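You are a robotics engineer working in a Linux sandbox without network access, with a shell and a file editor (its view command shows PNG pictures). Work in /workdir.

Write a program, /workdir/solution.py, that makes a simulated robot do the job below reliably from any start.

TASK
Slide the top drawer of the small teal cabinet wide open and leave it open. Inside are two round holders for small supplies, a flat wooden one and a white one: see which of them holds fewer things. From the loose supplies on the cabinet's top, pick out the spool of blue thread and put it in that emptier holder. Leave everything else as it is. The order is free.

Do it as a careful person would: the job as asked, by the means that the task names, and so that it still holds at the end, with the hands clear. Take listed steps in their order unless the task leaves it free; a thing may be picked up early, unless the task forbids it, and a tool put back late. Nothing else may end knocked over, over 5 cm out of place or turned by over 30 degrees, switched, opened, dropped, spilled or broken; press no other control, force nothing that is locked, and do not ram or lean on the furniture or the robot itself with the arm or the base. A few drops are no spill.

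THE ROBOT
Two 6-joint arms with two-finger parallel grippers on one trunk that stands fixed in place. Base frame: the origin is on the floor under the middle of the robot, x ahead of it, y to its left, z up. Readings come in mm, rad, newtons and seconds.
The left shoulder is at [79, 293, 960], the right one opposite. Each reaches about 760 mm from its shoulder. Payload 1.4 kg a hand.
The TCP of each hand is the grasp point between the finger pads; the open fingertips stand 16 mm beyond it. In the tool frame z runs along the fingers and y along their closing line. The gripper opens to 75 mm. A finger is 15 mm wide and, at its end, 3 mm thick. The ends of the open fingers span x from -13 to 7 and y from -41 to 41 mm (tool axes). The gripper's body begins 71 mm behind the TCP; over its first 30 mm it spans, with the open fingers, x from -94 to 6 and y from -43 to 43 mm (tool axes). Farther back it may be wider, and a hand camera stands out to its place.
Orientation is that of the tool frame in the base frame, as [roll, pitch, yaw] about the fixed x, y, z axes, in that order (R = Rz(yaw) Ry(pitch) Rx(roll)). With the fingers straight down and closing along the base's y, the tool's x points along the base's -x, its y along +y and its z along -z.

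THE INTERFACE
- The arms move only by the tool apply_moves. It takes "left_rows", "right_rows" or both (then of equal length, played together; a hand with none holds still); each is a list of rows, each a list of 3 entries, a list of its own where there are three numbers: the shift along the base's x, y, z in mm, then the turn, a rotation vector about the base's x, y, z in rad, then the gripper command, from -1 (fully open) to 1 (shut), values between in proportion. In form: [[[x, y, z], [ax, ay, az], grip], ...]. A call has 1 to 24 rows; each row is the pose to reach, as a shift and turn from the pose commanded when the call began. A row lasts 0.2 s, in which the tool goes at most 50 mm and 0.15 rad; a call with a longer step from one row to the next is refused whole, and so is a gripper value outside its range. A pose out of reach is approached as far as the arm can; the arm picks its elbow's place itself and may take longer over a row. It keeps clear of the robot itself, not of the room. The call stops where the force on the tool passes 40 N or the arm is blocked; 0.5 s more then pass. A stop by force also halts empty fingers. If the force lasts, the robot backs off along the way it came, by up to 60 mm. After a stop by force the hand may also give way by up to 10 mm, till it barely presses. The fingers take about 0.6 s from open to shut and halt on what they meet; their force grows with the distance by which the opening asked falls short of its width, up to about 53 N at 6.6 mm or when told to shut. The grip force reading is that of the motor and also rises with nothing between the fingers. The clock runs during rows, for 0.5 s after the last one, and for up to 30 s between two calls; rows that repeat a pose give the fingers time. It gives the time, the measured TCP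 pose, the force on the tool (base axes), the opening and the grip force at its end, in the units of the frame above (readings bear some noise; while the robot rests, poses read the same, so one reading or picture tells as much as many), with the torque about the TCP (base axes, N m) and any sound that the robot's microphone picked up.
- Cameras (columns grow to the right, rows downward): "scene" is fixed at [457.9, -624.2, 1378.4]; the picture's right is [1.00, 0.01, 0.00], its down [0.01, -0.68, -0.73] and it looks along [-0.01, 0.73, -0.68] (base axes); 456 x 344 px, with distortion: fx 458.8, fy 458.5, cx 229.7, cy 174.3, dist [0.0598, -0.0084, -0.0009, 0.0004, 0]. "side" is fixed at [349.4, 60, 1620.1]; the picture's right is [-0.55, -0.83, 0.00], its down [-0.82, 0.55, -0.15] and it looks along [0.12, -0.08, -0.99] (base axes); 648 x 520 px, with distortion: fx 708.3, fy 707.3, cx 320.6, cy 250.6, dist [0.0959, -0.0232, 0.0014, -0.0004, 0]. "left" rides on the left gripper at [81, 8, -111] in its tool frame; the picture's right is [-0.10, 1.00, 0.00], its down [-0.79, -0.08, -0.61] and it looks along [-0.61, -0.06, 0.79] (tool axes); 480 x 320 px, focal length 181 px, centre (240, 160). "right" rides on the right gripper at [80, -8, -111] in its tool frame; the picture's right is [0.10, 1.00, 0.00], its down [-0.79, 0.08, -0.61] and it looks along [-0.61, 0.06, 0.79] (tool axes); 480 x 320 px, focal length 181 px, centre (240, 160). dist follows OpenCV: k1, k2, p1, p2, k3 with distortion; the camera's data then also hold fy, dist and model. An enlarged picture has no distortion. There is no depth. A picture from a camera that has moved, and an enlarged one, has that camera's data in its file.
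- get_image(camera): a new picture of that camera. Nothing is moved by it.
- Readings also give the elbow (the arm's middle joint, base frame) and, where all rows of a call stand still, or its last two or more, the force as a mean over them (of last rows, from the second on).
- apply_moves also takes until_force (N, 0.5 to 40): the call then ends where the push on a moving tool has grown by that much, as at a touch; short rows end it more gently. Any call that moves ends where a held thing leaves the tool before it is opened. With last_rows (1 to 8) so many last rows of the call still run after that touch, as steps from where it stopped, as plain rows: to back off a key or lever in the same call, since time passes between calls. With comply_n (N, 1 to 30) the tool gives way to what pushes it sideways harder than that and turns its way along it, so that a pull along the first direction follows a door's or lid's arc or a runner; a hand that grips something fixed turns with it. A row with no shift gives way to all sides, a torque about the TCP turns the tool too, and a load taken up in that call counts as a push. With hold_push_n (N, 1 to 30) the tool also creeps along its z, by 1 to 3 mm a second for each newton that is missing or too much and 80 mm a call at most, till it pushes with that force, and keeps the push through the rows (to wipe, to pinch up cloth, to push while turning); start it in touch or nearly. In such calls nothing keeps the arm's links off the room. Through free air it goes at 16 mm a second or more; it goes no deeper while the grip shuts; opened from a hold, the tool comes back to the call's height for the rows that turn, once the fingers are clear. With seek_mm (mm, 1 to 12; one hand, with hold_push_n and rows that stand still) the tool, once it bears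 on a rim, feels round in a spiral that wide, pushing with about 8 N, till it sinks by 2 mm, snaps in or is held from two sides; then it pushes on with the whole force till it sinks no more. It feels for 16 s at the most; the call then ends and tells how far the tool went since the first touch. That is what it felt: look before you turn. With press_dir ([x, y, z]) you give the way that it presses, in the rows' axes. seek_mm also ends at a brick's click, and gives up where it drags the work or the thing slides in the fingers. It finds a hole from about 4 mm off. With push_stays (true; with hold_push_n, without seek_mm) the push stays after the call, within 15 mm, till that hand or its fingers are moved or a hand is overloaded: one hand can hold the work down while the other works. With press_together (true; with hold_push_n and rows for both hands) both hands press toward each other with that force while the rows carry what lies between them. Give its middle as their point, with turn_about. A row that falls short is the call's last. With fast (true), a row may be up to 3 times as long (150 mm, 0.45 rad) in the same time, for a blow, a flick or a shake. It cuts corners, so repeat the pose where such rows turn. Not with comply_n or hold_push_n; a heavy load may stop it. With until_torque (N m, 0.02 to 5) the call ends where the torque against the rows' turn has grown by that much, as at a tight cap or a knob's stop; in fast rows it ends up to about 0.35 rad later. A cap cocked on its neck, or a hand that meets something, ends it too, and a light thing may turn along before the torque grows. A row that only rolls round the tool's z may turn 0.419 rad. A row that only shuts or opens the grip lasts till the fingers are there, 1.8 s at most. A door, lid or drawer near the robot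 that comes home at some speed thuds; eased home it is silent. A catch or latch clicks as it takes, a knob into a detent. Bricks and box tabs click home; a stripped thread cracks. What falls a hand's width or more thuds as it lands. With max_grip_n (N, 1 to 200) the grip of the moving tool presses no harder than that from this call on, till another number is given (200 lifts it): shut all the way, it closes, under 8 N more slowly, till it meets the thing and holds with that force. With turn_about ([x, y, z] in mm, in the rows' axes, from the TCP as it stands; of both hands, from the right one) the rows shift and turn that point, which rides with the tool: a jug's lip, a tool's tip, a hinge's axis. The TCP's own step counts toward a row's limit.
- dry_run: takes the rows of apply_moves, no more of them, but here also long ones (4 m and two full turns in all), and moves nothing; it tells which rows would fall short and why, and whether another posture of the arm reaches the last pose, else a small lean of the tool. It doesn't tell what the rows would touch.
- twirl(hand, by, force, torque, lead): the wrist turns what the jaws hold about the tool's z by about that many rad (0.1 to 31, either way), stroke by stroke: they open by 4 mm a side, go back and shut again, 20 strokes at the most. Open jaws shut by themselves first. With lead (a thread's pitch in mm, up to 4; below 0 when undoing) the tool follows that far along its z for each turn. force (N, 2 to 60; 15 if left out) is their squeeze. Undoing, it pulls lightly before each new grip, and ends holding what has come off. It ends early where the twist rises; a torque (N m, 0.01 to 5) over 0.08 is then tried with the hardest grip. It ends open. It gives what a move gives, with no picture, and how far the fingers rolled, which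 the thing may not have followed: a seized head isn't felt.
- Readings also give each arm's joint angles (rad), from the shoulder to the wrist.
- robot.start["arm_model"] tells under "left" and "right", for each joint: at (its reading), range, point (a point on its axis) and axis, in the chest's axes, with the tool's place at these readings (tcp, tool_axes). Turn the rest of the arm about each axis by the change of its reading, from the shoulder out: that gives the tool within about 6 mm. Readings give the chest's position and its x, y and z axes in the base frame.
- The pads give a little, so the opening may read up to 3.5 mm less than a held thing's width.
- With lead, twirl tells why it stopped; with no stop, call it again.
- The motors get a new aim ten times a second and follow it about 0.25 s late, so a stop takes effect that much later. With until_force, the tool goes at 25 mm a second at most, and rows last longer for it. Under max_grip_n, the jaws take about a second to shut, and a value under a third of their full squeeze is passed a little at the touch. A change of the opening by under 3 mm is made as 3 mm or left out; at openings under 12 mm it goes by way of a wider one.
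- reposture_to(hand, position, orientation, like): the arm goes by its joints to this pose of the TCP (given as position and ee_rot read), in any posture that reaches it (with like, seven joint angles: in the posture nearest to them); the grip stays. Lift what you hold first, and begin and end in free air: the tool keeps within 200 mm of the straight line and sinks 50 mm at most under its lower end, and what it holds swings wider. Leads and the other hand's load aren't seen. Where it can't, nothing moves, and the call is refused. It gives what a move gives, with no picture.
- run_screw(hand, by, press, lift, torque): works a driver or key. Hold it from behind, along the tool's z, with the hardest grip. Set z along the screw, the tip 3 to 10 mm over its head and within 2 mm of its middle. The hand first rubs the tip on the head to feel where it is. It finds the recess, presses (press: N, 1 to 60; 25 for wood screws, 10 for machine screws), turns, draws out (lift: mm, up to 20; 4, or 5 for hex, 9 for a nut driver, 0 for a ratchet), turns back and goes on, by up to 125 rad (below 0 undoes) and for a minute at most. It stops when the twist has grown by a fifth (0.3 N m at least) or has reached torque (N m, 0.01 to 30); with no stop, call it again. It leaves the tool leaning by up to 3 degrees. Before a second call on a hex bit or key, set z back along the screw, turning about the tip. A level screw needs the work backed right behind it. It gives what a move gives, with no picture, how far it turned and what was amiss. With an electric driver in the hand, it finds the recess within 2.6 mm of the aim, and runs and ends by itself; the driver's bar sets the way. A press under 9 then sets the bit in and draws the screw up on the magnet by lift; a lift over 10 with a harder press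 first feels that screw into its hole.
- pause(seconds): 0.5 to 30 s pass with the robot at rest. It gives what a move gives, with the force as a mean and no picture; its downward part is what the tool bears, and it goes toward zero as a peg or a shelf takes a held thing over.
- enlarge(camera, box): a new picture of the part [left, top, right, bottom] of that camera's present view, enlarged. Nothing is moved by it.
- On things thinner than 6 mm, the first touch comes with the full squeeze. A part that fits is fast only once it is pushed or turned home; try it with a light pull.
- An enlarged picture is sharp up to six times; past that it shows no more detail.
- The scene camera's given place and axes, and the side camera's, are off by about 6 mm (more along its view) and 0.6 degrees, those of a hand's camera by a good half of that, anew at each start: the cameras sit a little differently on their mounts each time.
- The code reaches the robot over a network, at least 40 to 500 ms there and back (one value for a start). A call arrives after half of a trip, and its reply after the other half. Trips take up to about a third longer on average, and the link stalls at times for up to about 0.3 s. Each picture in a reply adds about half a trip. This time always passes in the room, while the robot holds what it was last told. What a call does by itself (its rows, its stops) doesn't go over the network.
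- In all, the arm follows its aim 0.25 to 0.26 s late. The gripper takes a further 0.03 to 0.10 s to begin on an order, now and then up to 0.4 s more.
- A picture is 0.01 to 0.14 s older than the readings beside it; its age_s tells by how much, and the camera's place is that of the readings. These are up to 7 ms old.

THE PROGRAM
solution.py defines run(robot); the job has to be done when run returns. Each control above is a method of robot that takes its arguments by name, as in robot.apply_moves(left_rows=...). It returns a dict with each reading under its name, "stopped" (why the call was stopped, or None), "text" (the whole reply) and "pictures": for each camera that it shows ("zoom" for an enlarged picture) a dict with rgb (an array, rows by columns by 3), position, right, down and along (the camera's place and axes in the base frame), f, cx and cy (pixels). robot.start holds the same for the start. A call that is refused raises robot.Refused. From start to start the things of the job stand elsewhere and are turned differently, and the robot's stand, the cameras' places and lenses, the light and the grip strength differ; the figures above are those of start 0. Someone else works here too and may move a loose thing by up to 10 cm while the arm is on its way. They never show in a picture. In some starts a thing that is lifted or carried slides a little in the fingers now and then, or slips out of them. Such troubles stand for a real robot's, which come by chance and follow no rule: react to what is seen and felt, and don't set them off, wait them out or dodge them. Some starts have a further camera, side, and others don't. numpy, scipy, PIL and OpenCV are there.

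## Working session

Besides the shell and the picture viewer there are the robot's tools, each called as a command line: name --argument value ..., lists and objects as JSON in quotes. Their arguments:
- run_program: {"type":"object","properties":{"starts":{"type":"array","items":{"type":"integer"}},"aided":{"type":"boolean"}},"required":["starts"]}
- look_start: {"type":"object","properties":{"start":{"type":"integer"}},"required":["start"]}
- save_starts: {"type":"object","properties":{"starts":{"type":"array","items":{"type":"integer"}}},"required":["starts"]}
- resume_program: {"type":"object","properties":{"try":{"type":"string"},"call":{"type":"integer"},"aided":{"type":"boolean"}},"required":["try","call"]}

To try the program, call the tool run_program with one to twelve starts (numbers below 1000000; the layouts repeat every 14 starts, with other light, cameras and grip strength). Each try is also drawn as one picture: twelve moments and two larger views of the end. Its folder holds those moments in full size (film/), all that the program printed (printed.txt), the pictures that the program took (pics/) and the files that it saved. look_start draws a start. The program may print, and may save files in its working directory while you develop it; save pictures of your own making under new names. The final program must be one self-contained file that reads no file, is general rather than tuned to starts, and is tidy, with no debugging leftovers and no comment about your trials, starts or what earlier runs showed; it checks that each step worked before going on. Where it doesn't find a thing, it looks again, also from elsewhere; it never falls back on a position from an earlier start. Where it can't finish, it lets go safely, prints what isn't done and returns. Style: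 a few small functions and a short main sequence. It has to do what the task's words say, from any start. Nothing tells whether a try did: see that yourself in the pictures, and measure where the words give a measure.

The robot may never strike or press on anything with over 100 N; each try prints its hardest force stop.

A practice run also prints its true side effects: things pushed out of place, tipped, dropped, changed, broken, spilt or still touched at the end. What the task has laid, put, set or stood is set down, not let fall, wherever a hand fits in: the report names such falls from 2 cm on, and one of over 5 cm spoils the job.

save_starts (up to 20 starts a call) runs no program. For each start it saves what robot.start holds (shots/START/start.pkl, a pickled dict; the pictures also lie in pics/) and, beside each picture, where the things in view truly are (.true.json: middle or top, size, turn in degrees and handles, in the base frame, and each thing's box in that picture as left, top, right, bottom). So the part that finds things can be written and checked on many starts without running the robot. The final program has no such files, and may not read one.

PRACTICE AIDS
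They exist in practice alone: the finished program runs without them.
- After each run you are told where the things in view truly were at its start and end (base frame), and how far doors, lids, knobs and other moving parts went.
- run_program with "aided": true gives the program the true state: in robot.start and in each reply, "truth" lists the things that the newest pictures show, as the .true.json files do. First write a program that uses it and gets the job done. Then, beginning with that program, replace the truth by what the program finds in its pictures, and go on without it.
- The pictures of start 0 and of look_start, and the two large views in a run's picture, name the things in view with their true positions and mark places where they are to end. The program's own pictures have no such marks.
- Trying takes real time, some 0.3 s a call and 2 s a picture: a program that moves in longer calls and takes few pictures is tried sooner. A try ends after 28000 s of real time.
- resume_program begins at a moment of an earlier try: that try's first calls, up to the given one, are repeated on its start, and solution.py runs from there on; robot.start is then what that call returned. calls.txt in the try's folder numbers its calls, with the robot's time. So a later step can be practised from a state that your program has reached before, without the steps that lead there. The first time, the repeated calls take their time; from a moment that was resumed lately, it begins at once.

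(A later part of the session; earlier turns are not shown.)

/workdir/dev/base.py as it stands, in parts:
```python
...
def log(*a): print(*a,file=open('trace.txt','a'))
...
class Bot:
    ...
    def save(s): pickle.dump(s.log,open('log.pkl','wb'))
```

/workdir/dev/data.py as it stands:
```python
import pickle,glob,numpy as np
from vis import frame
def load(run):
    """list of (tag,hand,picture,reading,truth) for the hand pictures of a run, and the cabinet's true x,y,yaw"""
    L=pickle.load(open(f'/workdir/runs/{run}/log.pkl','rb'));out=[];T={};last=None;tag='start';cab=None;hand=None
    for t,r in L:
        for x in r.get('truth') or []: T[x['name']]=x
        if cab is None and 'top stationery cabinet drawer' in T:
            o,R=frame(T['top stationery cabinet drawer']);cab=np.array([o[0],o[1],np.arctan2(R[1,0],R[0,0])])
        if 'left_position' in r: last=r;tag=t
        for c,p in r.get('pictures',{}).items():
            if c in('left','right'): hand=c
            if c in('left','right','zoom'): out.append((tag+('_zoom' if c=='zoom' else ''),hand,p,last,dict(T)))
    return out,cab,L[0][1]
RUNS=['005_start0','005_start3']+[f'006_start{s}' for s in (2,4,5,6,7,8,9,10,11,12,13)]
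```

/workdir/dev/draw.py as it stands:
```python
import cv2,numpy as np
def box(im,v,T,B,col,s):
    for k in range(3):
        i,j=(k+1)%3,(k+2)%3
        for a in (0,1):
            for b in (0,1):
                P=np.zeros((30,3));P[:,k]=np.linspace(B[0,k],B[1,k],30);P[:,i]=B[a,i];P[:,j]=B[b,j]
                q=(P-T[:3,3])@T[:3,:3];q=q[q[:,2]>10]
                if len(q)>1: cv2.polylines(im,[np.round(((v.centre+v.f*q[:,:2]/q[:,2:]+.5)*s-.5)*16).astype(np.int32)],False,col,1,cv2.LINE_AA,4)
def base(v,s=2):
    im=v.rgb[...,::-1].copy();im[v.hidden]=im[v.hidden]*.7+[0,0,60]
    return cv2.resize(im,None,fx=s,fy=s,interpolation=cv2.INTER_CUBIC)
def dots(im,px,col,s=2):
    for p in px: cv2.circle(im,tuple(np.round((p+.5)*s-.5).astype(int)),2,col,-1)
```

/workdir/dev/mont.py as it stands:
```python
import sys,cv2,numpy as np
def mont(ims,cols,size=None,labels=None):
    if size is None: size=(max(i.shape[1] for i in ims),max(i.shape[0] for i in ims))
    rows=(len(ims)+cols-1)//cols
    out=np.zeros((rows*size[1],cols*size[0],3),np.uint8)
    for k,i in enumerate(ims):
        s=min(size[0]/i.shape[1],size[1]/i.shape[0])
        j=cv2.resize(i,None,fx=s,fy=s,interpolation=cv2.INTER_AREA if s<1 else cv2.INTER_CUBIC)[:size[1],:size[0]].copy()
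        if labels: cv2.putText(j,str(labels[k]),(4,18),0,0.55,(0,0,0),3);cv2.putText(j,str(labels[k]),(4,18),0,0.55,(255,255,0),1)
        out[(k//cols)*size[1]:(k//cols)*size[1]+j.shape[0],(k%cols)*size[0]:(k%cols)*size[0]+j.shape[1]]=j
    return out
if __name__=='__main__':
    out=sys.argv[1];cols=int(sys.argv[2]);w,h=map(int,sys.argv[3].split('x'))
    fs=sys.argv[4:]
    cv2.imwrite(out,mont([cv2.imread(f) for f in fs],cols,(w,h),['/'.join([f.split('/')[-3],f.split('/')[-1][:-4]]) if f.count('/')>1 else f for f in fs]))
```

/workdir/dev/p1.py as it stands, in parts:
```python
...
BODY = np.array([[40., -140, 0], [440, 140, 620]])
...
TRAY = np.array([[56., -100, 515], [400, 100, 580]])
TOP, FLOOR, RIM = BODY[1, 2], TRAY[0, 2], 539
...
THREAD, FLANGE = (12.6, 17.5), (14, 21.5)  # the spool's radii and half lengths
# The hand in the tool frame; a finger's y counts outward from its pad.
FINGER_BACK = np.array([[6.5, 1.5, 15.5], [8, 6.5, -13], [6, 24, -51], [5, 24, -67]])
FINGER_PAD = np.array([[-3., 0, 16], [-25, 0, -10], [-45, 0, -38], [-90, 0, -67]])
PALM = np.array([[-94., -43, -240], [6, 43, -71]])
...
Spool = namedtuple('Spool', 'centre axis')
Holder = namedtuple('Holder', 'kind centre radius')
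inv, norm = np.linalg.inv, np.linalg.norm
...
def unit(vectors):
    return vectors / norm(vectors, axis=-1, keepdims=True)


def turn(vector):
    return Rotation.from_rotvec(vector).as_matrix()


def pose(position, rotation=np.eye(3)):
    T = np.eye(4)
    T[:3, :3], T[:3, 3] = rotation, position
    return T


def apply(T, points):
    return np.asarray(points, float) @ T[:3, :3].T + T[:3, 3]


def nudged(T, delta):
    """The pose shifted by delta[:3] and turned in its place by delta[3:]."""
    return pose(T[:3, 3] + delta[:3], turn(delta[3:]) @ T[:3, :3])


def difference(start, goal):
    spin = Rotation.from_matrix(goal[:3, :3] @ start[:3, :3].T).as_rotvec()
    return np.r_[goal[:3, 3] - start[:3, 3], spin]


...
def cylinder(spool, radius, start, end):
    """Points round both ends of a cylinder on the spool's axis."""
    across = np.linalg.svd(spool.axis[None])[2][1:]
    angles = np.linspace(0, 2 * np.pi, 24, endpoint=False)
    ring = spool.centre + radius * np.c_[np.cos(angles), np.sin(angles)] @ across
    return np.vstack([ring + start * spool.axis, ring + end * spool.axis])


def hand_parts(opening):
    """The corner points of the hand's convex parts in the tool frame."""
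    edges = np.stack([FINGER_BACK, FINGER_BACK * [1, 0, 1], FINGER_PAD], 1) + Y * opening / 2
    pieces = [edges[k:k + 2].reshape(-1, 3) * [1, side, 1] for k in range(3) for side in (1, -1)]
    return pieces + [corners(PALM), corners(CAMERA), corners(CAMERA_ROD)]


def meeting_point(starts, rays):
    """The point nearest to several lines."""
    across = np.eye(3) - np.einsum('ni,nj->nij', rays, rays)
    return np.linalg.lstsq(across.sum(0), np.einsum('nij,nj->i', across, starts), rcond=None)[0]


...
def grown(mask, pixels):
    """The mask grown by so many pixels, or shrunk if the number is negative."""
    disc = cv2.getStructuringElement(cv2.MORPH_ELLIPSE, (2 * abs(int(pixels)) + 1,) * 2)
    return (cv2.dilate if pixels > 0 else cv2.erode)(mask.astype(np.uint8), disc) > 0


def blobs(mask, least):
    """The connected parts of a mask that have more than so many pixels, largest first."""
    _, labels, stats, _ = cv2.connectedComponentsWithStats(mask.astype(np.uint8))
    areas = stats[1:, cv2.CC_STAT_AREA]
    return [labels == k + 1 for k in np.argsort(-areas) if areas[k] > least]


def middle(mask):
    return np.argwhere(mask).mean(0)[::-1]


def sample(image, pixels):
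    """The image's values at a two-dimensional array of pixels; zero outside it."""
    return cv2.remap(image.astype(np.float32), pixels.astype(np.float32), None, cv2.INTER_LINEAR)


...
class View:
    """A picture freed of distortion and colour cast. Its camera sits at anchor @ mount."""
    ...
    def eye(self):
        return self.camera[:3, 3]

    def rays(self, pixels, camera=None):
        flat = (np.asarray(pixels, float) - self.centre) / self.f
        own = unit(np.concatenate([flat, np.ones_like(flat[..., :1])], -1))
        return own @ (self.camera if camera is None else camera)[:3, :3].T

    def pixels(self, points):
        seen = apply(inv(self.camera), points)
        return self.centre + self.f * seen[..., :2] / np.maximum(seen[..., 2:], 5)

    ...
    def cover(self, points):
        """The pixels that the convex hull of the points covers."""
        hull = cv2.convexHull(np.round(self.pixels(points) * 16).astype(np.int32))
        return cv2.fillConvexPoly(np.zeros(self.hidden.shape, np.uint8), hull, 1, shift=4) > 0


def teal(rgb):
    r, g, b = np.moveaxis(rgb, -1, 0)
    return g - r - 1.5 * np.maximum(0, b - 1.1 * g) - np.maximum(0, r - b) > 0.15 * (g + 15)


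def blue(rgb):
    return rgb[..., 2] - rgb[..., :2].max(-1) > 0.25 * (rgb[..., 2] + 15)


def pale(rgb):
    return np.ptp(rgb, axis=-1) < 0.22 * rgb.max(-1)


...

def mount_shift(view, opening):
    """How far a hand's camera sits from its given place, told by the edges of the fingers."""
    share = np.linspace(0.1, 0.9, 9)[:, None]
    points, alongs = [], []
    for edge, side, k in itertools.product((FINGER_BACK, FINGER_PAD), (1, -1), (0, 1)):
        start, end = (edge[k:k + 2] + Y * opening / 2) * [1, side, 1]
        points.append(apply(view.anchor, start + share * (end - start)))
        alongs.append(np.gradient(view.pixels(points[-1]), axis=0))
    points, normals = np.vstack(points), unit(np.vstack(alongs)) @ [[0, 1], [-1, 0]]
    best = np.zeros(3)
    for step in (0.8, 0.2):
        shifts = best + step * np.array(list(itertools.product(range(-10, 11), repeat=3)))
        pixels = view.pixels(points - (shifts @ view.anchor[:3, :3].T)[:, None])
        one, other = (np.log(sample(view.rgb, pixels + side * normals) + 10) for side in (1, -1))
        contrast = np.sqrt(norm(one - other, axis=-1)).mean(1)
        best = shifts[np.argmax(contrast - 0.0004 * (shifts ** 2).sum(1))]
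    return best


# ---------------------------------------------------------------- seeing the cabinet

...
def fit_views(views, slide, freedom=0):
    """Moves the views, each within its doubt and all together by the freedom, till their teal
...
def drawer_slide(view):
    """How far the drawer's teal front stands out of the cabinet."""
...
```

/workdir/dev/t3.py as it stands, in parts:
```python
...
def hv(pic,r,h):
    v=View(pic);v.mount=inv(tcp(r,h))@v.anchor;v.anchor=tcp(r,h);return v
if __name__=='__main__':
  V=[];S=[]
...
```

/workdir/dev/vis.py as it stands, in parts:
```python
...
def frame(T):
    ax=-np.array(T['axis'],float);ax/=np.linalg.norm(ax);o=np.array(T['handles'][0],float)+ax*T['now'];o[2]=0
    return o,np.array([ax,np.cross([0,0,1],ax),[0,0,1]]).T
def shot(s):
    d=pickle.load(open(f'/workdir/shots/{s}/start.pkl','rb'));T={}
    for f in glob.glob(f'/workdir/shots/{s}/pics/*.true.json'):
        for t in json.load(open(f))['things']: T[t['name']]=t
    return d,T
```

View /workdir/viz/a.png

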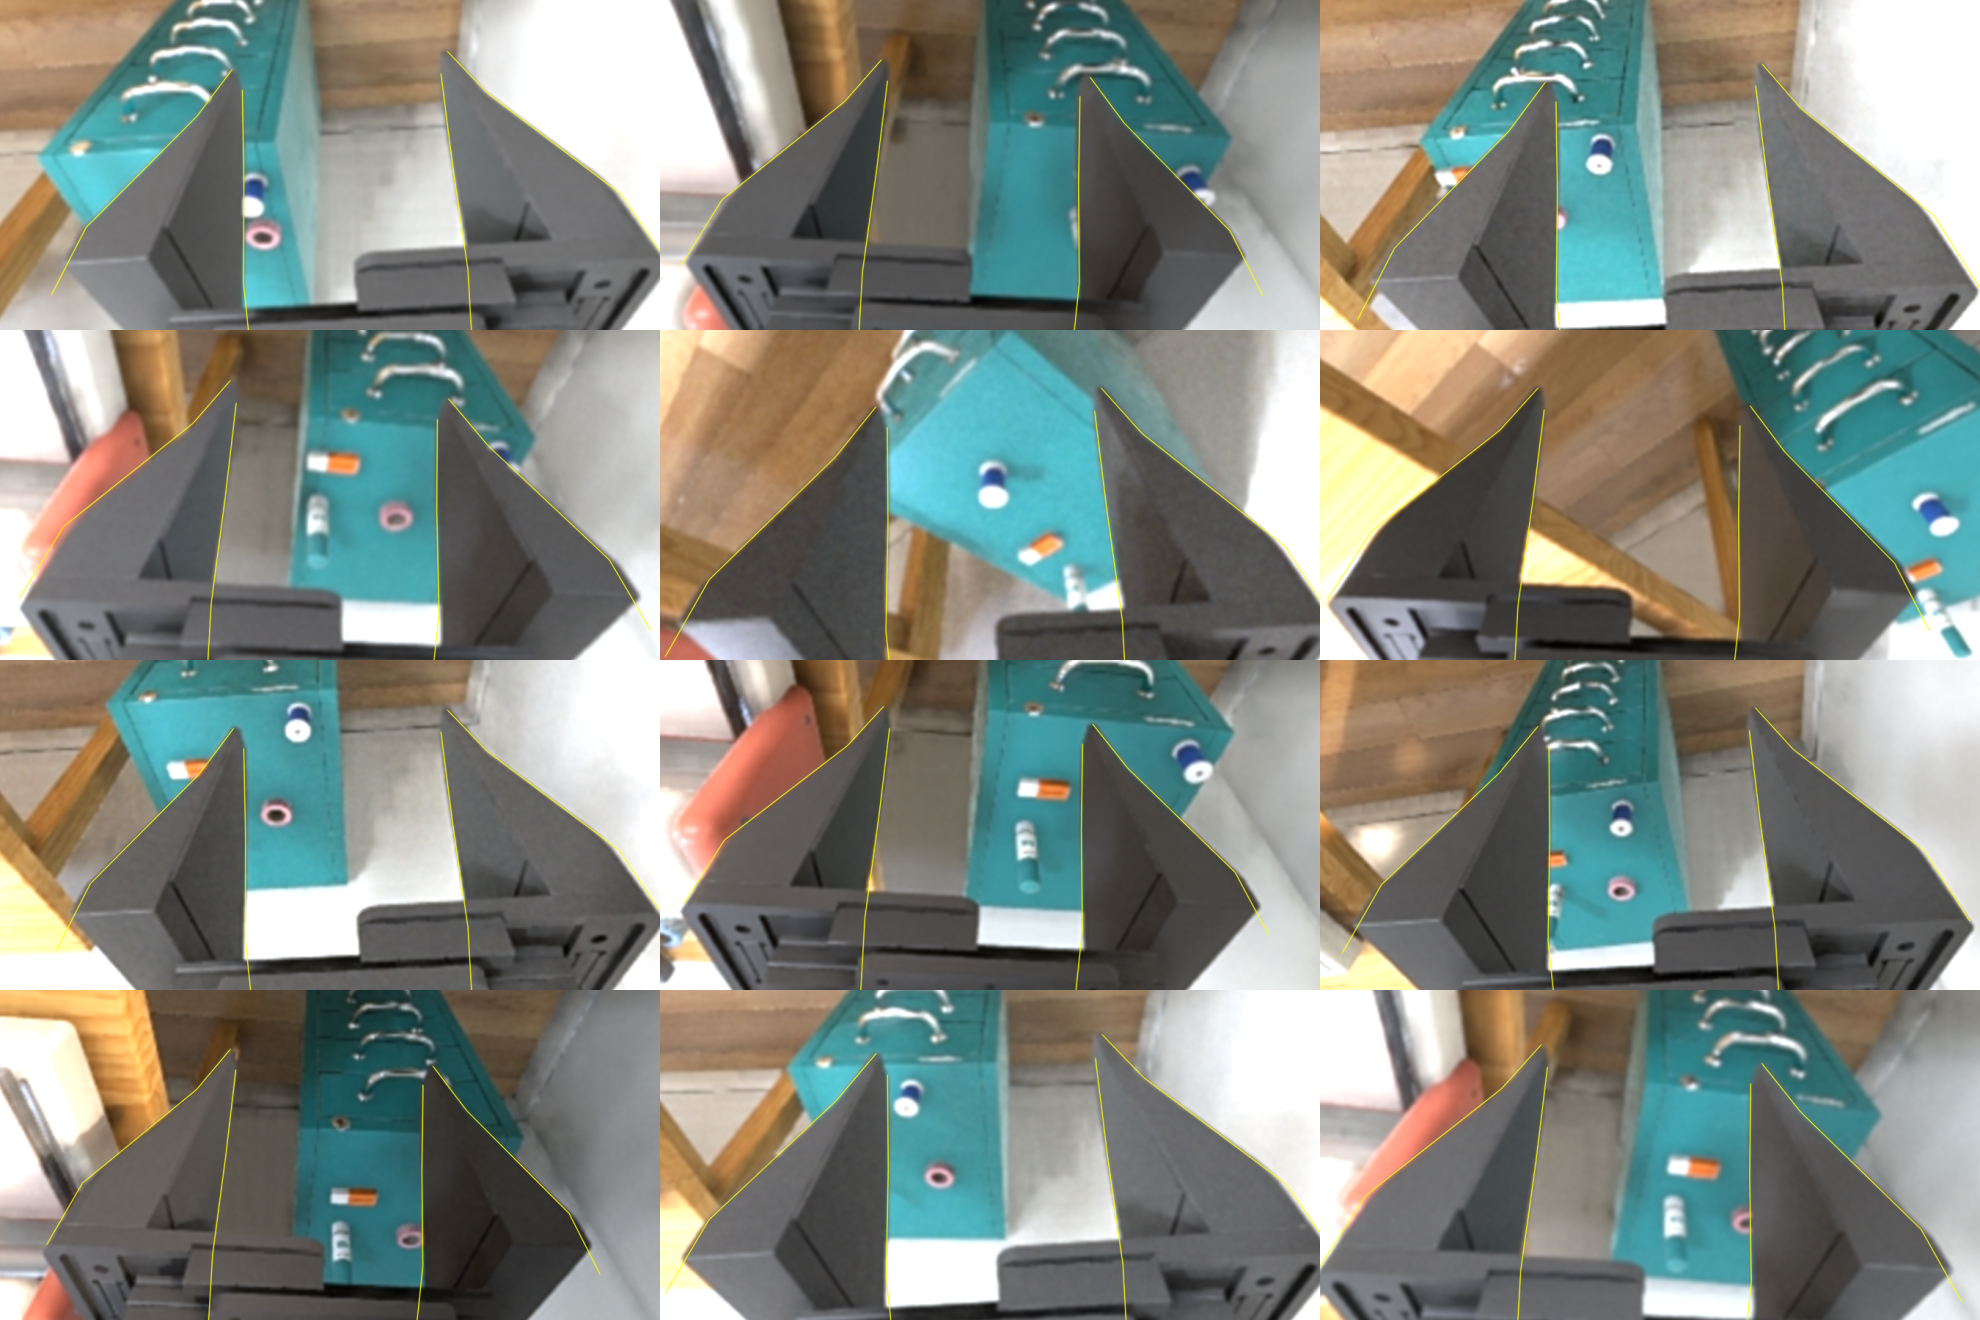

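```bash
cd /workdir/dev && cat > t4.py <<'E'
from t3 import *
from scipy.sparse import lil_matrix
V=[];S=[]
for s in sorted(map(int,os.listdir('../shots'))):
    d,T=shot(s)
    for h in('left','right'):
        v=hv(d['pictures'][h],d,h);S.append(mount_shift(v,d[h+'_opening']));v.anchor=np.eye(4);V.append(v)
S=np.array(S);print([round(v.f) for v in V[:20]],np.array([v.mount[:3,3] for v in V]).std(0))
# polyline: pad far, pad mid, pad tip, tip, kink, knee, base
M0=np.array([[-45.,0,-38],[-25,0,-10],[-5,0,16],[6.5,1.5,15.5],[8,6.5,-13],[6,24,-51],[5,24,-60]])
share=np.linspace(.12,.88,6)[:,None]
def pts(M): return np.vstack([(M[k]+Y*37.5+share*(M[k+1]-M[k]))*[1,sd,1] for sd in(1,-1) for k in range(len(M)-1)])
def meas(v,M,sh):
    px=v.pixels(pts(M)-sh);al=unit(np.gradient(px.reshape(-1,6,2),axis=1)).reshape(-1,2);n=al@[[0,1],[-1,0]]
    st=np.arange(-3.5,3.51,.25);pr=sample(v.rgb,px[:,None]+st[:,None]*n[:,None]);f=norm(pr[:,6:]-pr[:,:-6],axis=-1)
    w=np.maximum(f-.7*f.max(1,keepdims=True),0)+1e-9
    return px+n*(w@st[3:-3]/w.sum(1))[:,None],n,np.minimum(f.max(1)/30,1)
M=M0.copy();R=np.zeros((len(V),3))
free=np.ones_like(M,bool);free[:3,1]=False
for it in range(5):
    ms=[meas(v,M,s) for v,s in zip(V,S)]
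    nf=free.sum()
    def res(x):
        m=M0.copy();m[free]+=x[:nf];P=pts(m);out=[x[:nf]/1.0];s=x[nf:].reshape(-1,3)
        for v,(q,n,w),sh in zip(V,ms,s):
            e=((v.pixels(P-sh)-q)*n).sum(1)*w/.4;out+=[np.sign(e)*np.sqrt(np.log1p(e*e)),sh/3]
        return np.concatenate(out+[s.mean(0)*30])
    x=least_squares(res,np.r_[(M-M0)[free],(S-S.mean(0)).ravel()],max_nfev=6).x
    M=M0.copy();M[free]+=x[:nf];S=x[nf:].reshape(-1,3)
    print(M.round(1).tolist(),S.std(0),S[::2].mean(0))
E=np.array([((v.pixels(pts(M)-sh)-q)*n).sum(1) for v,(q,n,w),sh in zip(V,ms,S)])
print(np.median(E[::2],0).reshape(-1,6));print(np.median(abs(E)))
print(np.linalg.eigh(np.cov(S.T)));np.save('S.npy',S)
E
python3 t4.py
```

```text
[181, 181, 181, 181, 181, 181, 181, 181, 181, 181, 181, 181, 181, 181, 181, 181, 181, 181, 181, 181] [0.55 7.88 0.65]
[[-42.8, 0.0, -39.5], [-23.7, 0.0, -9.8], [-5.5, 0.0, 14.4], [8.1, 0.8, 14.9], [6.2, 7.4, -12.5], [11.4, 19.7, -56.1], [13.5, 18.5, -61.9]] [3.03 2.03 3.13] [-0.14 -0.04  0.72]
[[-42.7, 0.0, -39.5], [-23.3, 0.0, -8.9], [-5.4, 0.0, 14.3], [8.3, 0.6, 15.1], [6.9, 7.1, -13.9], [9.4, 20.7, -53.0], [12.6, 18.4, -56.2]] [3.04 2.03 3.23] [-0.15 -0.04  0.7 ]
[[-42.6, 0.0, -39.5], [-23.2, 0.0, -8.8], [-5.3, 0.0, 14.2], [8.2, 0.6, 15.4], [7.5, 6.6, -14.1], [7.9, 21.6, -51.4], [9.2, 20.7, -53.6]] [3.11 2.06 3.33] [-0.18 -0.07  0.76]
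[[-42.6, 0.0, -39.5], [-23.1, 0.0, -8.6], [-5.3, 0.0, 14.2], [8.2, 0.6, 15.4], [7.2, 6.9, -14.2], [8.2, 21.2, -50.9], [10.6, 19.7, -55.2]] [3.08 2.05 3.28] [-0.17 -0.07  0.77]
[[-42.6, 0.0, -39.5], [-23.1, 0.0, -8.6], [-5.3, 0.0, 14.2], [8.2, 0.6, 15.4], [7.2, 6.9, -14.2], [8.2, 21.0, -50.3], [10.6, 19.8, -55.4]] [3.09 2.06 3.3 ] [-0.17 -0.07  0.76]
[[-0.43 -0.48 -0.36 -0.21 -0.08 -0.03]
 [ 0.16  0.4   0.42  0.27  0.36  0.21]
 [ 0.64  0.58  0.18 -0.21  0.01 -0.87]
 [-0.31  0.02  0.03 -0.02  0.01 -0.03]
 [ 0.01  0.02  0.02  0.03  0.05  0.06]
 [ 0.07  0.04  0.04  0.02 -0.06 -0.05]
 [-0.28 -0.22 -0.12 -0.07  0.03  0.1 ]
 [ 0.07 -0.07 -0.05  0.06  0.17  0.24]
 [ 0.23  0.08  0.02 -0.03 -0.02  0.14]
 [ 0.4  -0.04 -0.01  0.06  0.08  0.05]
 [ 0.01  0.08 -0.04  0.08  0.    0.08]
 [-0.11 -0.11 -0.08 -0.08 -0.12 -0.14]]
0.20727189968686055
EighResult(eigenvalues=array([ 4.12,  4.68, 16.28]), eigenvectors=array([[-0.05, -0.75, -0.66],
       [ 0.99,  0.04, -0.12],
       [ 0.12, -0.66,  0.74]]))
```

```bash
cd /workdir/dev && python3 - <<'E'
s=open('p1.py').read()
s=s.replace("FINGER_BACK = np.array([[6.5, 1.5, 15.5], [8, 6.5, -13], [6, 24, -51], [5, 24, -67]])","FINGER_BACK = np.array([[8.2, 0.6, 15.4], [7.2, 6.9, -14.2], [8.2, 21, -50.3], [7, 22, -62]])")
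s=s.replace("FINGER_PAD = np.array([[-3., 0, 16], [-25, 0, -10], [-45, 0, -38], [-90, 0, -67]])","FINGER_PAD = np.array([[-5.3, 0, 14.2], [-23.1, 0, -8.6], [-42.6, 0, -39.5], [-90, 0, -62]])")
a=s.index("def mount_shift");b=s.index("# ---------------------------------------------------------------- seeing the cabinet")
s=s[:a]+'''def mount_shift(view, opening):
    """How far a hand's camera sits from its given place, told by the edges of the fingers."""
    line = np.vstack([FINGER_PAD[2::-1], FINGER_BACK[:3]]) + Y * opening / 2
    edges = np.linspace(line[:-1], line[1:], 10)[1:-1]
    points = apply(view.anchor, np.hstack([edges, edges * [1, -1, 1]]))
    normals = unit(np.gradient(view.pixels(points), axis=0)).reshape(-1, 2) @ [[0, 1], [-1, 0]]
    best = np.zeros(3)
    for step in (1, 0.25):
        shifts = best + step * np.array(list(itertools.product(range(-10, 11), repeat=3)))
        pixels = view.pixels(points.reshape(-1, 3) - (shifts @ view.anchor[:3, :3].T)[:, None])
        one, other = (np.log(sample(view.rgb, pixels + side * normals) + 10) for side in (1, -1))
        contrast = np.sqrt(norm(one - other, axis=-1)).mean(1)
        best = shifts[np.argmax(contrast - 0.0002 * (shifts ** 2).sum(1))]
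    return best


'''+s[b:]
open('p1.py','w').write(s)
E
cat > t5.py <<'E'
from t3 import *
from vis import frame
S0=np.load('S.npy');S=[]
def hview(pic,r,h,sh):
    v=hv(pic,r,h);v.mount=pose(sh)@v.mount;v.doubt=np.repeat([6,.05],3)
    v.hidden=grown(np.any([v.cover(apply(v.anchor,p)) for p in hand_parts(r[h+'_opening'])[:-2]],0),v.f/90);return v
def place(views):
    seen=[(v,blobs(grown(teal(v.rgb)&(v.rgb[...,0]<140),-2),400)) for v in views]
    seen=[(v.eye,v.rays(middle(b[0]))) for v,b in seen if b]
    return meeting_point(*map(np.array,zip(*seen)))
if __name__=='__main__':
  for s in sorted(map(int,os.listdir('../shots'))):
    d,T=shot(s);o,R=frame(T['top stationery cabinet drawer']);P=d['pictures'];t=time.time()
    views=[View(P['scene'])]
    for h in('left','right'):
        sh=mount_shift(hv(P[h],d,h),75);S.append(sh);views.append(hview(P[h],d,h,sh))
    m=place(views);A=[v.anchor for v in views];out=[]
    for dy in(0,-.5,.5):
        yaw=np.arctan2(m[1],m[0])+dy;C=pose([m[0],m[1],0],turn(Z*yaw))@pose(-130*X)
        for v,a in zip(views,A): v.anchor=inv(C)@a
        c,ok=fit_views(views,0,60);out.append((ok,difference(pose(o,R),C@inv(c))[[0,1,5]]*[1,1,57.3]))
    print(s,(m-o)@R,*[f'{ok:.2f} {e.round(1)}' for ok,e in out],round(time.time()-t,1))
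  print('shift diff',np.std(np.array(S)-S0,0),abs(np.array(S)-S0).max(0))
E
python3 t5.py
```

```text
0 [258.96  60.8  433.64] 0.52 [7.7 3.6 0.3] 0.52 [7.8 5.4 0.2] 0.52 [7.9 2.  0.4] 2.0
1 [127.91   7.06 579.83] 0.70 [ 7.  -5.2 -0.5] 0.70 [ 7.1 -4.4 -0.6] 0.70 [ 7.2 -6.  -0.5] 1.9
2 [207.2   32.22 469.06] 0.78 [ 5.5  5.6 -0.1] 0.78 [ 5.2  6.6 -0.1] 0.78 [ 6.  5. -0.] 1.8
3 [126.2   11.64 553.75] 0.86 [ 1.8 -2.3  0.1] 0.86 [ 1.8 -1.8  0. ] 0.86 [ 1.9 -2.9  0.2] 1.7
4 [159.84  43.57 514.28] 0.82 [3.  4.9 0.8] 0.82 [3.3 5.9 0.7] 0.82 [2.9 4.1 0.8] 1.5
5 [155.89 -12.54 545.27] 0.76 [11.1  1.1 -0.3] 0.76 [11.3  2.  -0.4] 0.77 [11.  -0.6 -0.3] 1.9
6 [167.77  35.82 478.89] 0.46 [ 4.  -5.2 -0.1] 0.46 [ 6.7 -2.9 -0.4] 0.30 [  6.6 -69.1  26.8] 2.2
7 [194.18 -44.99 506.8 ] 0.96 [-0.9 -6.3 -0. ] 0.96 [-0.6 -6.  -0.1] 0.96 [-1.1 -6.7  0. ] 1.5
8 [143.79  15.54 544.56] 0.59 [ -5.3 -10.9   0.2] 0.59 [ 1.5  1.2 -0.1] 0.59 [ -4.6 -12.3   0.3] 1.8
9 [120.86  -5.64 593.92] 0.97 [ 4.  -1.7 -0.1] 0.97 [ 4.1 -1.  -0.1] 0.97 [ 4.4 -2.  -0.1] 1.7
10 [198.36   1.71 527.78] 0.51 [ 9.8 -1.5  0.9] 0.51 [9.7 0.6 0.8] 0.51 [10.6 -3.5  1. ] 1.9
11 [222.59  11.45 525.48] 0.73 [ 6.3 -3.7 -0.2] 0.73 [ 5.6  0.6 -0.5] 0.73 [ 7.1 -4.4 -0.1] 1.5
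12 [156.64  24.94 542.68] 0.70 [6.4 1.7 0.3] 0.70 [6.6 2.  0.2] 0.70 [ 5.2 -5.   0.6] 2.4
13 [163.98  29.02 512.41] 0.77 [ 9.1 -1.4 -0.5] 0.77 [ 9.3 -0.3 -0.6] 0.77 [ 9.2 -2.4 -0.4] 2.1
14 [162.47  37.42 556.62] 0.56 [14.  29.9 -2.1] 0.55 [13.7 33.5 -2.5] 0.57 [2.9 1.3 0.5] 1.9
15 [156.93   7.82 555.96] 0.80 [ 3.  -2.7 -0.2] 0.76 [ 1.3  6.1 -0.4] 0.80 [ 3.2 -3.3 -0.1] 1.6
16 [137.7   49.96 541.7 ] 0.70 [-0.1  2.6  0.3] 0.70 [-0.2  3.3  0.2] 0.41 [ 29.6 -48.6  24.2] 2.1
17 [168.94   0.95 513.59] 0.82 [ 3.3 -1.9 -0.1] 0.82 [ 3.4 -1.2 -0.2] 0.81 [ 3.4 -2.6 -0.1] 1.5
18 [120.58  21.19 555.41] 0.90 [2.2 0.2 0.4] 0.90 [2.4 0.7 0.3] 0.90 [ 2.4 -0.3  0.4] 1.4
19 [159.83   1.43 576.57] 0.61 [ 6.4 -2.9  0.2] 0.61 [ 6.7 -1.9  0.1] 0.61 [ 6.3 -3.8  0.3] 1.7
20 [174.68  23.08 490.7 ] 0.74 [-0.9  8.2 -1. ] 0.74 [-1.   9.3 -1.1] 0.74 [-0.4  7.  -0.9] 1.9
21 [202.12  -9.13 558.65] 0.74 [ -2.8 -17.3  -0.2] 0.74 [ -2.  -16.8  -0.2] 0.74 [ -3.4 -18.   -0.1] 1.6
22 [125.28  14.86 545.61] 0.75 [6.6 8.9 0.2] 0.75 [ 6.8 10.   0.1] 0.75 [6.7 7.8 0.2] 1.8
23 [155.9   20.4  544.43] 0.61 [7.3 4.2 0.2] 0.61 [7.5 5.8 0.1] 0.61 [7.4 2.8 0.2] 2.1
24 [190.47   1.85 542.18] 0.81 [ 5.7  2.5 -0.1] 0.81 [ 5.8  3.3 -0.1] 0.81 [6.  1.6 0. ] 1.7
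25 [151.83 -12.98 591.9 ] 0.66 [8.2 2.9 0.2] 0.66 [8.6 4.1 0.2] 0.66 [8.1 1.9 0.3] 1.6
26 [195.41  30.55 498.23] 0.70 [7.5 3.2 0.5] 0.70 [7.6 3.7 0.4] 0.70 [7.7 2.8 0.6] 1.7
27 [147.03  12.34 558.18] 0.75 [ 5.2  3.3 -0.4] 0.75 [ 5.2  3.8 -0.5] 0.75 [ 5.4  2.8 -0.4] 1.6
1000 [134.62  11.61 562.37] 0.65 [  3.1 -11.6  -0.6] 0.66 [ 5.1 -9.6 -0.8] 0.64 [ -0.8 -14.   -0.2] 2.1
1001 [160.2  -16.77 567.79] 0.80 [-0.8 -8.4  0.3] 0.80 [-0.3 -8.   0.3] 0.80 [-1.  -8.8  0.3] 1.8
1002 [144.88  -3.08 528.97] 0.74 [ 7.2 -0.1  0.2] 0.74 [7.4 0.4 0.2] 0.74 [ 7.3 -0.7  0.3] 1.6
1003 [183.86  10.15 525.34] 0.72 [ 7.8  0.8 -0.6] 0.72 [ 8.   2.4 -0.7] 0.73 [ 8.  -0.9 -0.6] 2.0
1004 [212.5   -5.64 577.21] 0.68 [10.3  5.6  0.3] 0.68 [10.4  6.8  0.2] 0.68 [10.4  4.5  0.4] 2.1
1005 [184.49 -16.12 593.54] 0.54 [12.3  0.7 -0.3] 0.54 [12.   3.9 -0.5] 0.54 [13.3 -2.7 -0.1] 1.8
shift diff [0.18 0.13 0.54] [0.47 0.3  2.16]
```

```bash
cd /workdir/dev && cat > p2.py <<'E'


# ---------------------------------------------------------------- seeing the things

def whole(spool):
    return cylinder(spool, FLANGE[0], -FLANGE[1], FLANGE[1])


def spool_picture(view, spool):
    """Where the spool's thread and its nearer flange would show."""
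    side = np.copysign(1, spool.axis @ (view.eye - spool.centre))
    flange = view.cover(cylinder(spool, FLANGE[0], side * THREAD[1], side * FLANGE[1]))
    thread = view.cover(cylinder(spool, THREAD[0], -THREAD[1], THREAD[1]))
    return thread & ~flange & ~view.hidden, flange & ~view.hidden


def fit_spool(view, guess, axes):
    """The spool, along one of the axes, that explains the blue patch near the guess, or None."""
    patches = blobs(blue(view.rgb) & ~view.hidden, 40)
    patch = min(patches, key=lambda p: norm(middle(p) - view.pixels(guess)), default=None)
    best, best_match = None, 0.6
    for axis in axes if patches else []:
        aim, distance = middle(patch), norm(guess - view.eye)
        for _ in range(4):
            spool = Spool(view.eye + distance * view.rays(aim), axis)
            thread, flange = spool_picture(view, spool)
            if not thread.any():
                break
            aim = aim + middle(patch) - middle(thread)
            distance *= np.sqrt(thread.sum() / patch.sum())
        match = (thread & patch).sum() / (thread | patch).sum()
        if match > best_match and pale(view.rgb[flange]).sum() > 0.6 * flange.sum():
            best, best_match = spool, match
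    return best


def level_picture(view, low, high, height, step):
    """The view laid on a level plane: grid points, their colours and which of them are seen."""
    xs, ys = (np.arange(low[k], high[k], step) for k in (0, 1))
    points = np.stack(np.meshgrid(xs, ys, height, indexing='ij'), -1)[:, :, 0]
    pixels = view.pixels(points)
    return points, sample(view.rgb, pixels), sample(~view.hidden, pixels) > 0.99


def ring_match(image, seen, radius):
    """For each pixel, how much of the circle round it is an edge that is brighter inside."""
    slope = np.stack(np.gradient(cv2.GaussianBlur(image, (0, 0), 1)))
    slope *= grown(seen, -3) / np.sqrt((slope ** 2).sum(0) + 0.03 ** 2)
    offsets = np.mgrid[-radius - 3:radius + 4, -radius - 3:radius + 4] + 1e-6
    distance = norm(offsets, axis=0)
    ring = np.exp(-(distance - radius) ** 2 / 2)
    kernels = -offsets / distance * ring / ring.sum()
    return sum(cv2.filter2D(part, -1, kernel, borderType=cv2.BORDER_CONSTANT)
               for part, kernel in zip(slope, kernels))


def find_holder(view, slide, kind, radii=range(32, 61), least=0.5):
    """The white or the wooden holder in the drawer, or None."""
    points, rgb, seen = level_picture(view, TRAY[0] - X * slide - 10, [BODY[0, 0], TRAY[1, 1] + 10], RIM, 1)
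    colour = (pale if kind == 'white' else wooden)(rgb) & seen
    fitting = cv2.blur(1. * colour, (50, 50)) > 0.4 * cv2.blur(1. * seen, (50, 50))
    matches = np.array([ring_match(np.log(rgb[..., 0] + 10), seen, r) * fitting for r in radii])
    size, row, column = np.unravel_index(matches.argmax(), matches.shape)
    return Holder(kind, points[row, column], radii[size]) if matches.max() > least else None
E
cat > lib.py <<'E'
import os,time,pickle
exec(open('/workdir/dev/p1.py').read()+open('/workdir/dev/p2.py').read())
np.set_printoptions(precision=1,suppress=True,linewidth=200)
from data import *
from mont import mont
def tcp(r,h): return pose(r[h+'_position'],Rotation.from_euler('xyz',r[h+'_ee_rot']).as_matrix())
def hview(pic,r,h,sh,gains=None):
    v=View(pic,gains);v.mount=pose(sh)@inv(tcp(r,h))@v.anchor;v.anchor=tcp(r,h);v.doubt=np.repeat([6,.05],3)
    v.hidden=grown(np.any([v.cover(apply(v.anchor,p)) for p in hand_parts(r[h+'_opening'])[:-2]],0),v.f/90);return v
def img(v,s=1): return cv2.resize(np.clip(v.rgb[...,::-1],0,255).astype(np.uint8),None,fx=s,fy=s,interpolation=cv2.INTER_CUBIC)
def dbox(im,v,B,col,s=1):
    import draw;draw.box(im,v,v.camera,B,col,s)
E
cat > t6.py <<'E'
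from lib import *
import draw
OUT={}
for run in RUNS:
    D,cab,st=load(run);P=st['pictures'];Ct=pose([cab[0],cab[1],0],turn(Z*cab[2]))
    sh={h:mount_shift(hview(P[h],st,h,np.zeros(3)),75) for h in('left','right')}
    tag,h,p,r,T=[d for d in D if d[0]=='look0'][0]
    views=[View(P['scene'])]+[hview(P[k],st,k,sh[k]) for k in sh]+[hview(p,r,h,sh[h])]
    C=Ct@pose([8,-8,0],turn(Z*.02))
    for v in views: v.anchor=inv(C)@v.anchor
    c,ok=fit_views(views,0,60);C=C@inv(c);print(run,'cab err',difference(np.eye(4),inv(Ct)@C)[[0,1,5]]*[1,1,57.3],round(ok,2))
    bias={k:difference(inv(C)@tcp(st,k),views[1+i].anchor) for i,k in enumerate(sh)};bias[h]=difference(inv(C)@tcp(r,h),views[-1].anchor)
    out=[]
    for tag,h,p,r,T in D[2:]:
        slide=T['top stationery cabinet drawer']['now']
        if tag.endswith('zoom'):
            z=hview(p,r,h,sh[h],v.gains);z.anchor=v.anchor;out.append((tag,z,T,slide));continue
        v=hview(p,r,h,sh[h]);v.anchor=a0=nudged(inv(C)@tcp(r,h),bias[h]);v.doubt=np.repeat([4,.025],3)
        _,ok=fit_views([v],slide);out.append((tag,v,T,slide));msg=''
        if tag=='shut': msg=f"bar in tool {apply(inv(v.anchor),[-slide,0,552])} before {apply(inv(a0),[-slide,0,552])}"
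        if slide>50: msg=f'slide {drawer_slide(v)} true {slide}'
        if tag in('look1','pre','shut','up','over','spool'): print('   ',tag,round(ok,2),difference(a0,v.anchor)*np.repeat([1,57.3],3),msg)
    OUT[run]=(Ct,[(t,vars(v),T,s) for t,v,T,s in out])
pickle.dump(OUT,open('fitted.pkl','wb'))
E
python3 t6.py
```

```text
005_start0 cab err [4.98 5.8  0.16] 0.64
    look1 0.77 [ 2.88 -1.51 -1.85 -0.55 -0.16  0.02] 
    pre 0.72 [ 3.   -0.46 -4.24 -0.79 -0.26  0.44] 
    shut 0.25 [-1.21  0.76 -5.73 -1.11 -1.6   0.58] bar in tool [-6.4  -5.75 -1.5 ] before [-6.57 -1.43  2.67]
    up 0.86 [ 2.65 -0.72 -5.54 -1.8  -2.03  0.11] slide 296 true 296.6
    over 0.46 [ 0.79  0.91 -0.32  0.27 -0.36  0.13] slide 0 true 296.6
005_start3 cab err [ 2.56 -2.01 -0.04] 0.89
    look1 0.8 [ 0.35  1.14 -0.2  -0.14 -0.03  0.3 ] 
    pre 0.44 [ 0.63  0.81 -0.62 -0.56  0.4   0.22] 
    shut 0.36 [-3.04  0.45  0.03  0.26 -0.08 -0.13] bar in tool [0.49 4.6  3.81] before [0.66 2.17 1.93]
    up 0.55 [ 3.86  2.11 -1.68  0.92 -0.19 -0.13] slide 254 true 255.0
    over 0.54 [ 1.84 -0.3  -1.49  0.42 -0.01 -0.21] slide 0 true 255.0
006_start2 cab err [ 6.37 -1.43 -0.11] 0.84
    look1 0.83 [ 0.29  1.85  0.1  -0.31  0.41  0.18] 
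    pre 0.68 [-0.17 -0.08  0.73 -0.99  0.41 -0.23] 
    shut 0.31 [ 0.78 -1.08 -0.04 -0.59 -0.13 -0.43] bar in tool [-0.92  5.3   5.26] before [-1.97  5.89  5.92]
    up 0.49 [ 4.58  1.02 -3.57  0.41  0.35 -0.47] slide 310 true 310.7
    over 0.48 [ 1.76  0.2  -0.26  0.17 -0.38  0.01] slide 0 true 310.7
    spool 0.7 [-0.14 -0.34  1.96 -0.28 -0.19 -0.51] slide 0 true 310.7
    spool 0.84 [ 0.56  0.18  4.43 -0.2   0.17 -0.77] slide 0 true 310.7
006_start4 cab err [ 1.01 -0.6   1.05] 0.88
    look1 0.79 [ 2.55 -0.06 -1.09  0.5   0.04  0.08] 
    pre 0.52 [ 2.71  1.44 -2.54  1.43 -0.74 -0.12] 
    shut 0.28 [ 4.14  1.34 -3.13  1.69 -0.94  1.  ] bar in tool [-6.29 -0.24 -4.94] before [-4.06  1.26 -0.19]
    up 0.48 [ 6.71 -2.76 -4.12 -0.77 -0.44 -0.91] slide 308 true 307.2
    over 0.61 [ 0.76  2.02 -3.17 -0.61  0.02 -0.38] slide 308 true 307.2
    spool 0.76 [-1.67  3.07 -1.4   2.14 -0.99  0.65] slide 0 true 307.2
    spool 0.64 [-2.61  2.55 -2.43  2.15 -1.08  0.45] slide 0 true 307.2
006_start5 cab err [ 6.72  2.17 -0.57] 0.83
    look1 0.77 [ 3.85 -1.01  0.14 -0.62 -0.44  0.02] 
    pre 0.42 [ 4.08 -1.14 -2.07 -1.09 -0.73 -0.29] 
    shut 0.4 [ 3.36 -0.89 -2.94 -1.49 -0.81 -0.44] bar in tool [-3.89 -0.4  -1.69] before [-2.24 -1.42  2.5 ]
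    up 0.43 [ 6.95  2.22 -5.01  0.23 -1.02  1.14] slide 256 true 254.9
    over 0.53 [ 0.1   1.37 -2.63  0.51 -0.38  0.91] slide 0 true 254.9
    spool 0.88 [ 1.48 -2.66 -3.43 -1.19 -0.81 -0.78] slide 0 true 254.9
    spool 0.61 [ 2.52 -3.4  -4.99 -1.11 -0.78 -0.79] slide 0 true 254.9
006_start6 cab err [ 3.27 -7.51 -0.15] 0.59
    look1 0.92 [ 2.    0.97 -2.32  0.26  0.14  0.14] 
    pre 0.37 [ 0.3   0.13 -1.37  0.3   0.72 -0.06] 
    shut 0.28 [-0.11 -0.16 -0.92  0.15 -0.74 -0.02] bar in tool [-9.95  0.18 -2.22] before [-9.98 -0.51 -1.49]
    up 0.47 [ 5.31  1.69 -3.42  0.42 -0.22 -0.26] slide 302 true 301.0
    over 0.57 [ 0.76  1.57 -3.2   0.77  0.09  0.11] slide 302 true 301.0
    spool 0.68 [ 1.02 -1.81 -0.92 -0.27 -0.22 -1.29] slide 0 true 301.0
    spool 0.66 [ 4.1  -8.72  0.28  0.1   0.23 -0.58] slide 0 true 301.0
006_start7 cab err [ 2.71 -2.12  0.  ] 0.95
    look1 0.84 [-0.75  0.15  0.16  0.72  0.91  0.26] 
    pre 0.56 [-1.43  1.25  1.    0.49  0.6   0.67] 
    shut 0.55 [-1.54  0.75  1.12  0.29  0.46  0.38] bar in tool [-0.76 -0.84  7.51] before [-1.9  -0.18  5.88]
    up 0.4 [ 1.04 -0.51 -1.47 -0.28  0.19  0.35] slide 292 true 291.1
    over 0.45 [ 1.72  0.48 -2.44 -0.3  -0.15  0.06] slide 0 true 291.1
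    spool 0.75 [-1.22  0.62  1.48  0.01 -0.11 -0.03] slide 0 true 291.1
    spool 0.55 [-1.47  1.79  1.62  0.05 -0.01  0.26] slide 0 true 291.1
006_start8 cab err [3.64 1.6  0.39] 0.71
    look1 0.85 [ 0.3  -0.95 -1.67  0.13  0.43  0.11] 
    pre 0.47 [-0.17  0.31 -0.99  0.33  0.55  0.76] 
    shut 0.36 [-1.15  0.44 -1.1  -0.23  0.21  0.53] bar in tool [ 0.5  -3.05  2.52] before [ 0.17 -1.44  2.83]
    up 0.48 [ 0.71  0.2  -3.84 -1.11  0.25  0.13] slide 314 true 313.3
    over 0.5 [ 0.62  0.2  -0.38 -0.25 -0.1  -0.03] slide 0 true 313.3
    spool 0.73 [-0.5  -0.72  1.36  0.5   0.19  1.05] slide 0 true 313.3
    spool 0.57 [ 0.56 -1.38  1.82  0.58  0.36  1.23] slide 0 true 313.3
006_start9 cab err [ 4.11 -2.59 -0.14] 0.97
    look1 0.9 [ 1.42  1.36 -2.07  0.2   0.22  0.2 ] 
    pre 0.35 [ 0.44  0.46 -2.2   0.2   0.14 -0.21] 
    shut 0.44 [ 3.8  -1.13 -3.38  0.04 -0.14  0.07] bar in tool [-1.64  0.2  -3.59] before [-1.88  1.41  1.47]
    up 0.5 [ 3.72  2.4  -3.85  0.96 -0.01 -0.19] slide 308 true 308.7
    over 0.48 [ 0.98  0.89 -0.81  0.34 -0.2   0.28] slide 0 true 308.7
    spool 0.92 [-0.15  0.27  0.3   0.03 -0.17 -1.12] slide 0 true 308.7
    spool 0.59 [ 0.55  2.51 -0.12 -0.01 -0.01 -1.44] slide 0 true 308.7
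006_start10 cab err [ 4.23 -3.48  0.73] 0.64
    look1 0.98 [ 2.11  1.06  0.12  0.14 -0.15 -0.01] 
    pre 0.42 [ 1.39  0.51 -1.95  0.49  0.13  0.05] 
    shut 0.24 [ 0.36 -0.36  2.12 -0.81 -0.59  0.42] bar in tool [-2.69 -1.37  2.71] before [-3.27  0.21  1.25]
    up 0.46 [ 6.57 -0.09 -3.92  0.18 -0.74 -1.24] slide 302 true 302.0
    over 0.53 [ 1.57 -0.46 -1.73 -0.04 -0.09 -0.56] slide 0 true 302.0
    spool 0.8 [ 0.05  1.25 -3.16  0.43  0.7   0.9 ] slide 0 true 302.0
    spool 0.74 [-2.3   2.64 -4.35  0.44  0.67  0.86] slide 0 true 302.0
006_start11 cab err [ 2.17  6.11 -0.3 ] 0.8
    look1 0.93 [ 3.4  -1.9  -4.11 -0.61 -0.18  0.11] 
    pre 0.4 [ 0.71 -1.92 -5.73 -2.18  0.24  0.84] 
    shut 0.18 [ 0.64 -0.58 -2.41 -1.19 -0.24 -0.08] bar in tool [-13.09   1.81  -2.32] before [-12.21   2.65   0.22]
    up 0.67 [ 5.39 -0.11 -4.12 -0.41 -1.2   0.6 ] slide 248 true 248.9
    over 0.73 [ 3.8   0.   -5.44 -0.1  -0.72  0.71] slide 194 true 193.4
    spool 0.56 [-2.96 -0.83  0.14 -1.7   0.96 -1.37] slide 0 true 189.2
    spool 0.46 [-2.92 -0.77 -0.21 -1.67  1.04 -1.25] slide 0 true 189.2
006_start12 cab err [ 4.84 -2.09  0.46] 0.77
    look1 0.78 [ 1.78  0.68 -1.18  0.13  0.35  0.06] 
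    pre 0.59 [ 1.16  0.21 -0.54  0.13  0.29  0.04] 
    shut 0.21 [ 0.69 -0.7  -1.79 -0.08 -0.46 -0.25] bar in tool [-0.89  3.1  -0.43] before [-1.23  2.61  1.5 ]
    up 0.42 [ 4.94 -0.73 -4.86  0.47  0.12 -0.56] slide 310 true 309.0
    over 0.47 [ 1.65 -0.34 -1.8  -0.07 -0.11 -0.08] slide 0 true 309.0
    spool 0.5 [ 0.49 -1.   -3.54  0.66  1.36  0.19] slide 0 true 309.0
    spool 0.3 [ 2.34 -0.57 -3.39  0.05  1.32  0.18] slide 0 true 309.0
006_start13 cab err [ 7.84 -0.13 -0.49] 0.79
    look1 0.85 [ 0.44  1.15 -0.88  0.04  0.45  0.01] 
    pre 0.57 [ 0.07  0.06 -0.25  0.09  0.07 -0.08] 
    shut 0.26 [ 0.28 -0.57 -1.23 -0.1  -0.5  -0.11] bar in tool [2.93 3.96 3.25] before [2.6  3.5  4.48]
    up 0.5 [ 3.85  0.58 -4.45  0.73  0.52 -0.34] slide 314 true 314.2
    over 0.42 [ 2.32  0.34 -1.78  0.11 -0.26  0.2 ] slide 0 true 314.2
    spool 0.63 [-1.36  0.26  2.36  0.58 -1.42 -0.32] slide 0 true 314.2
    spool 0.55 [-0.33 -0.22  2.57  0.56 -1.25 -0.13] slide 0 true 314.2
```

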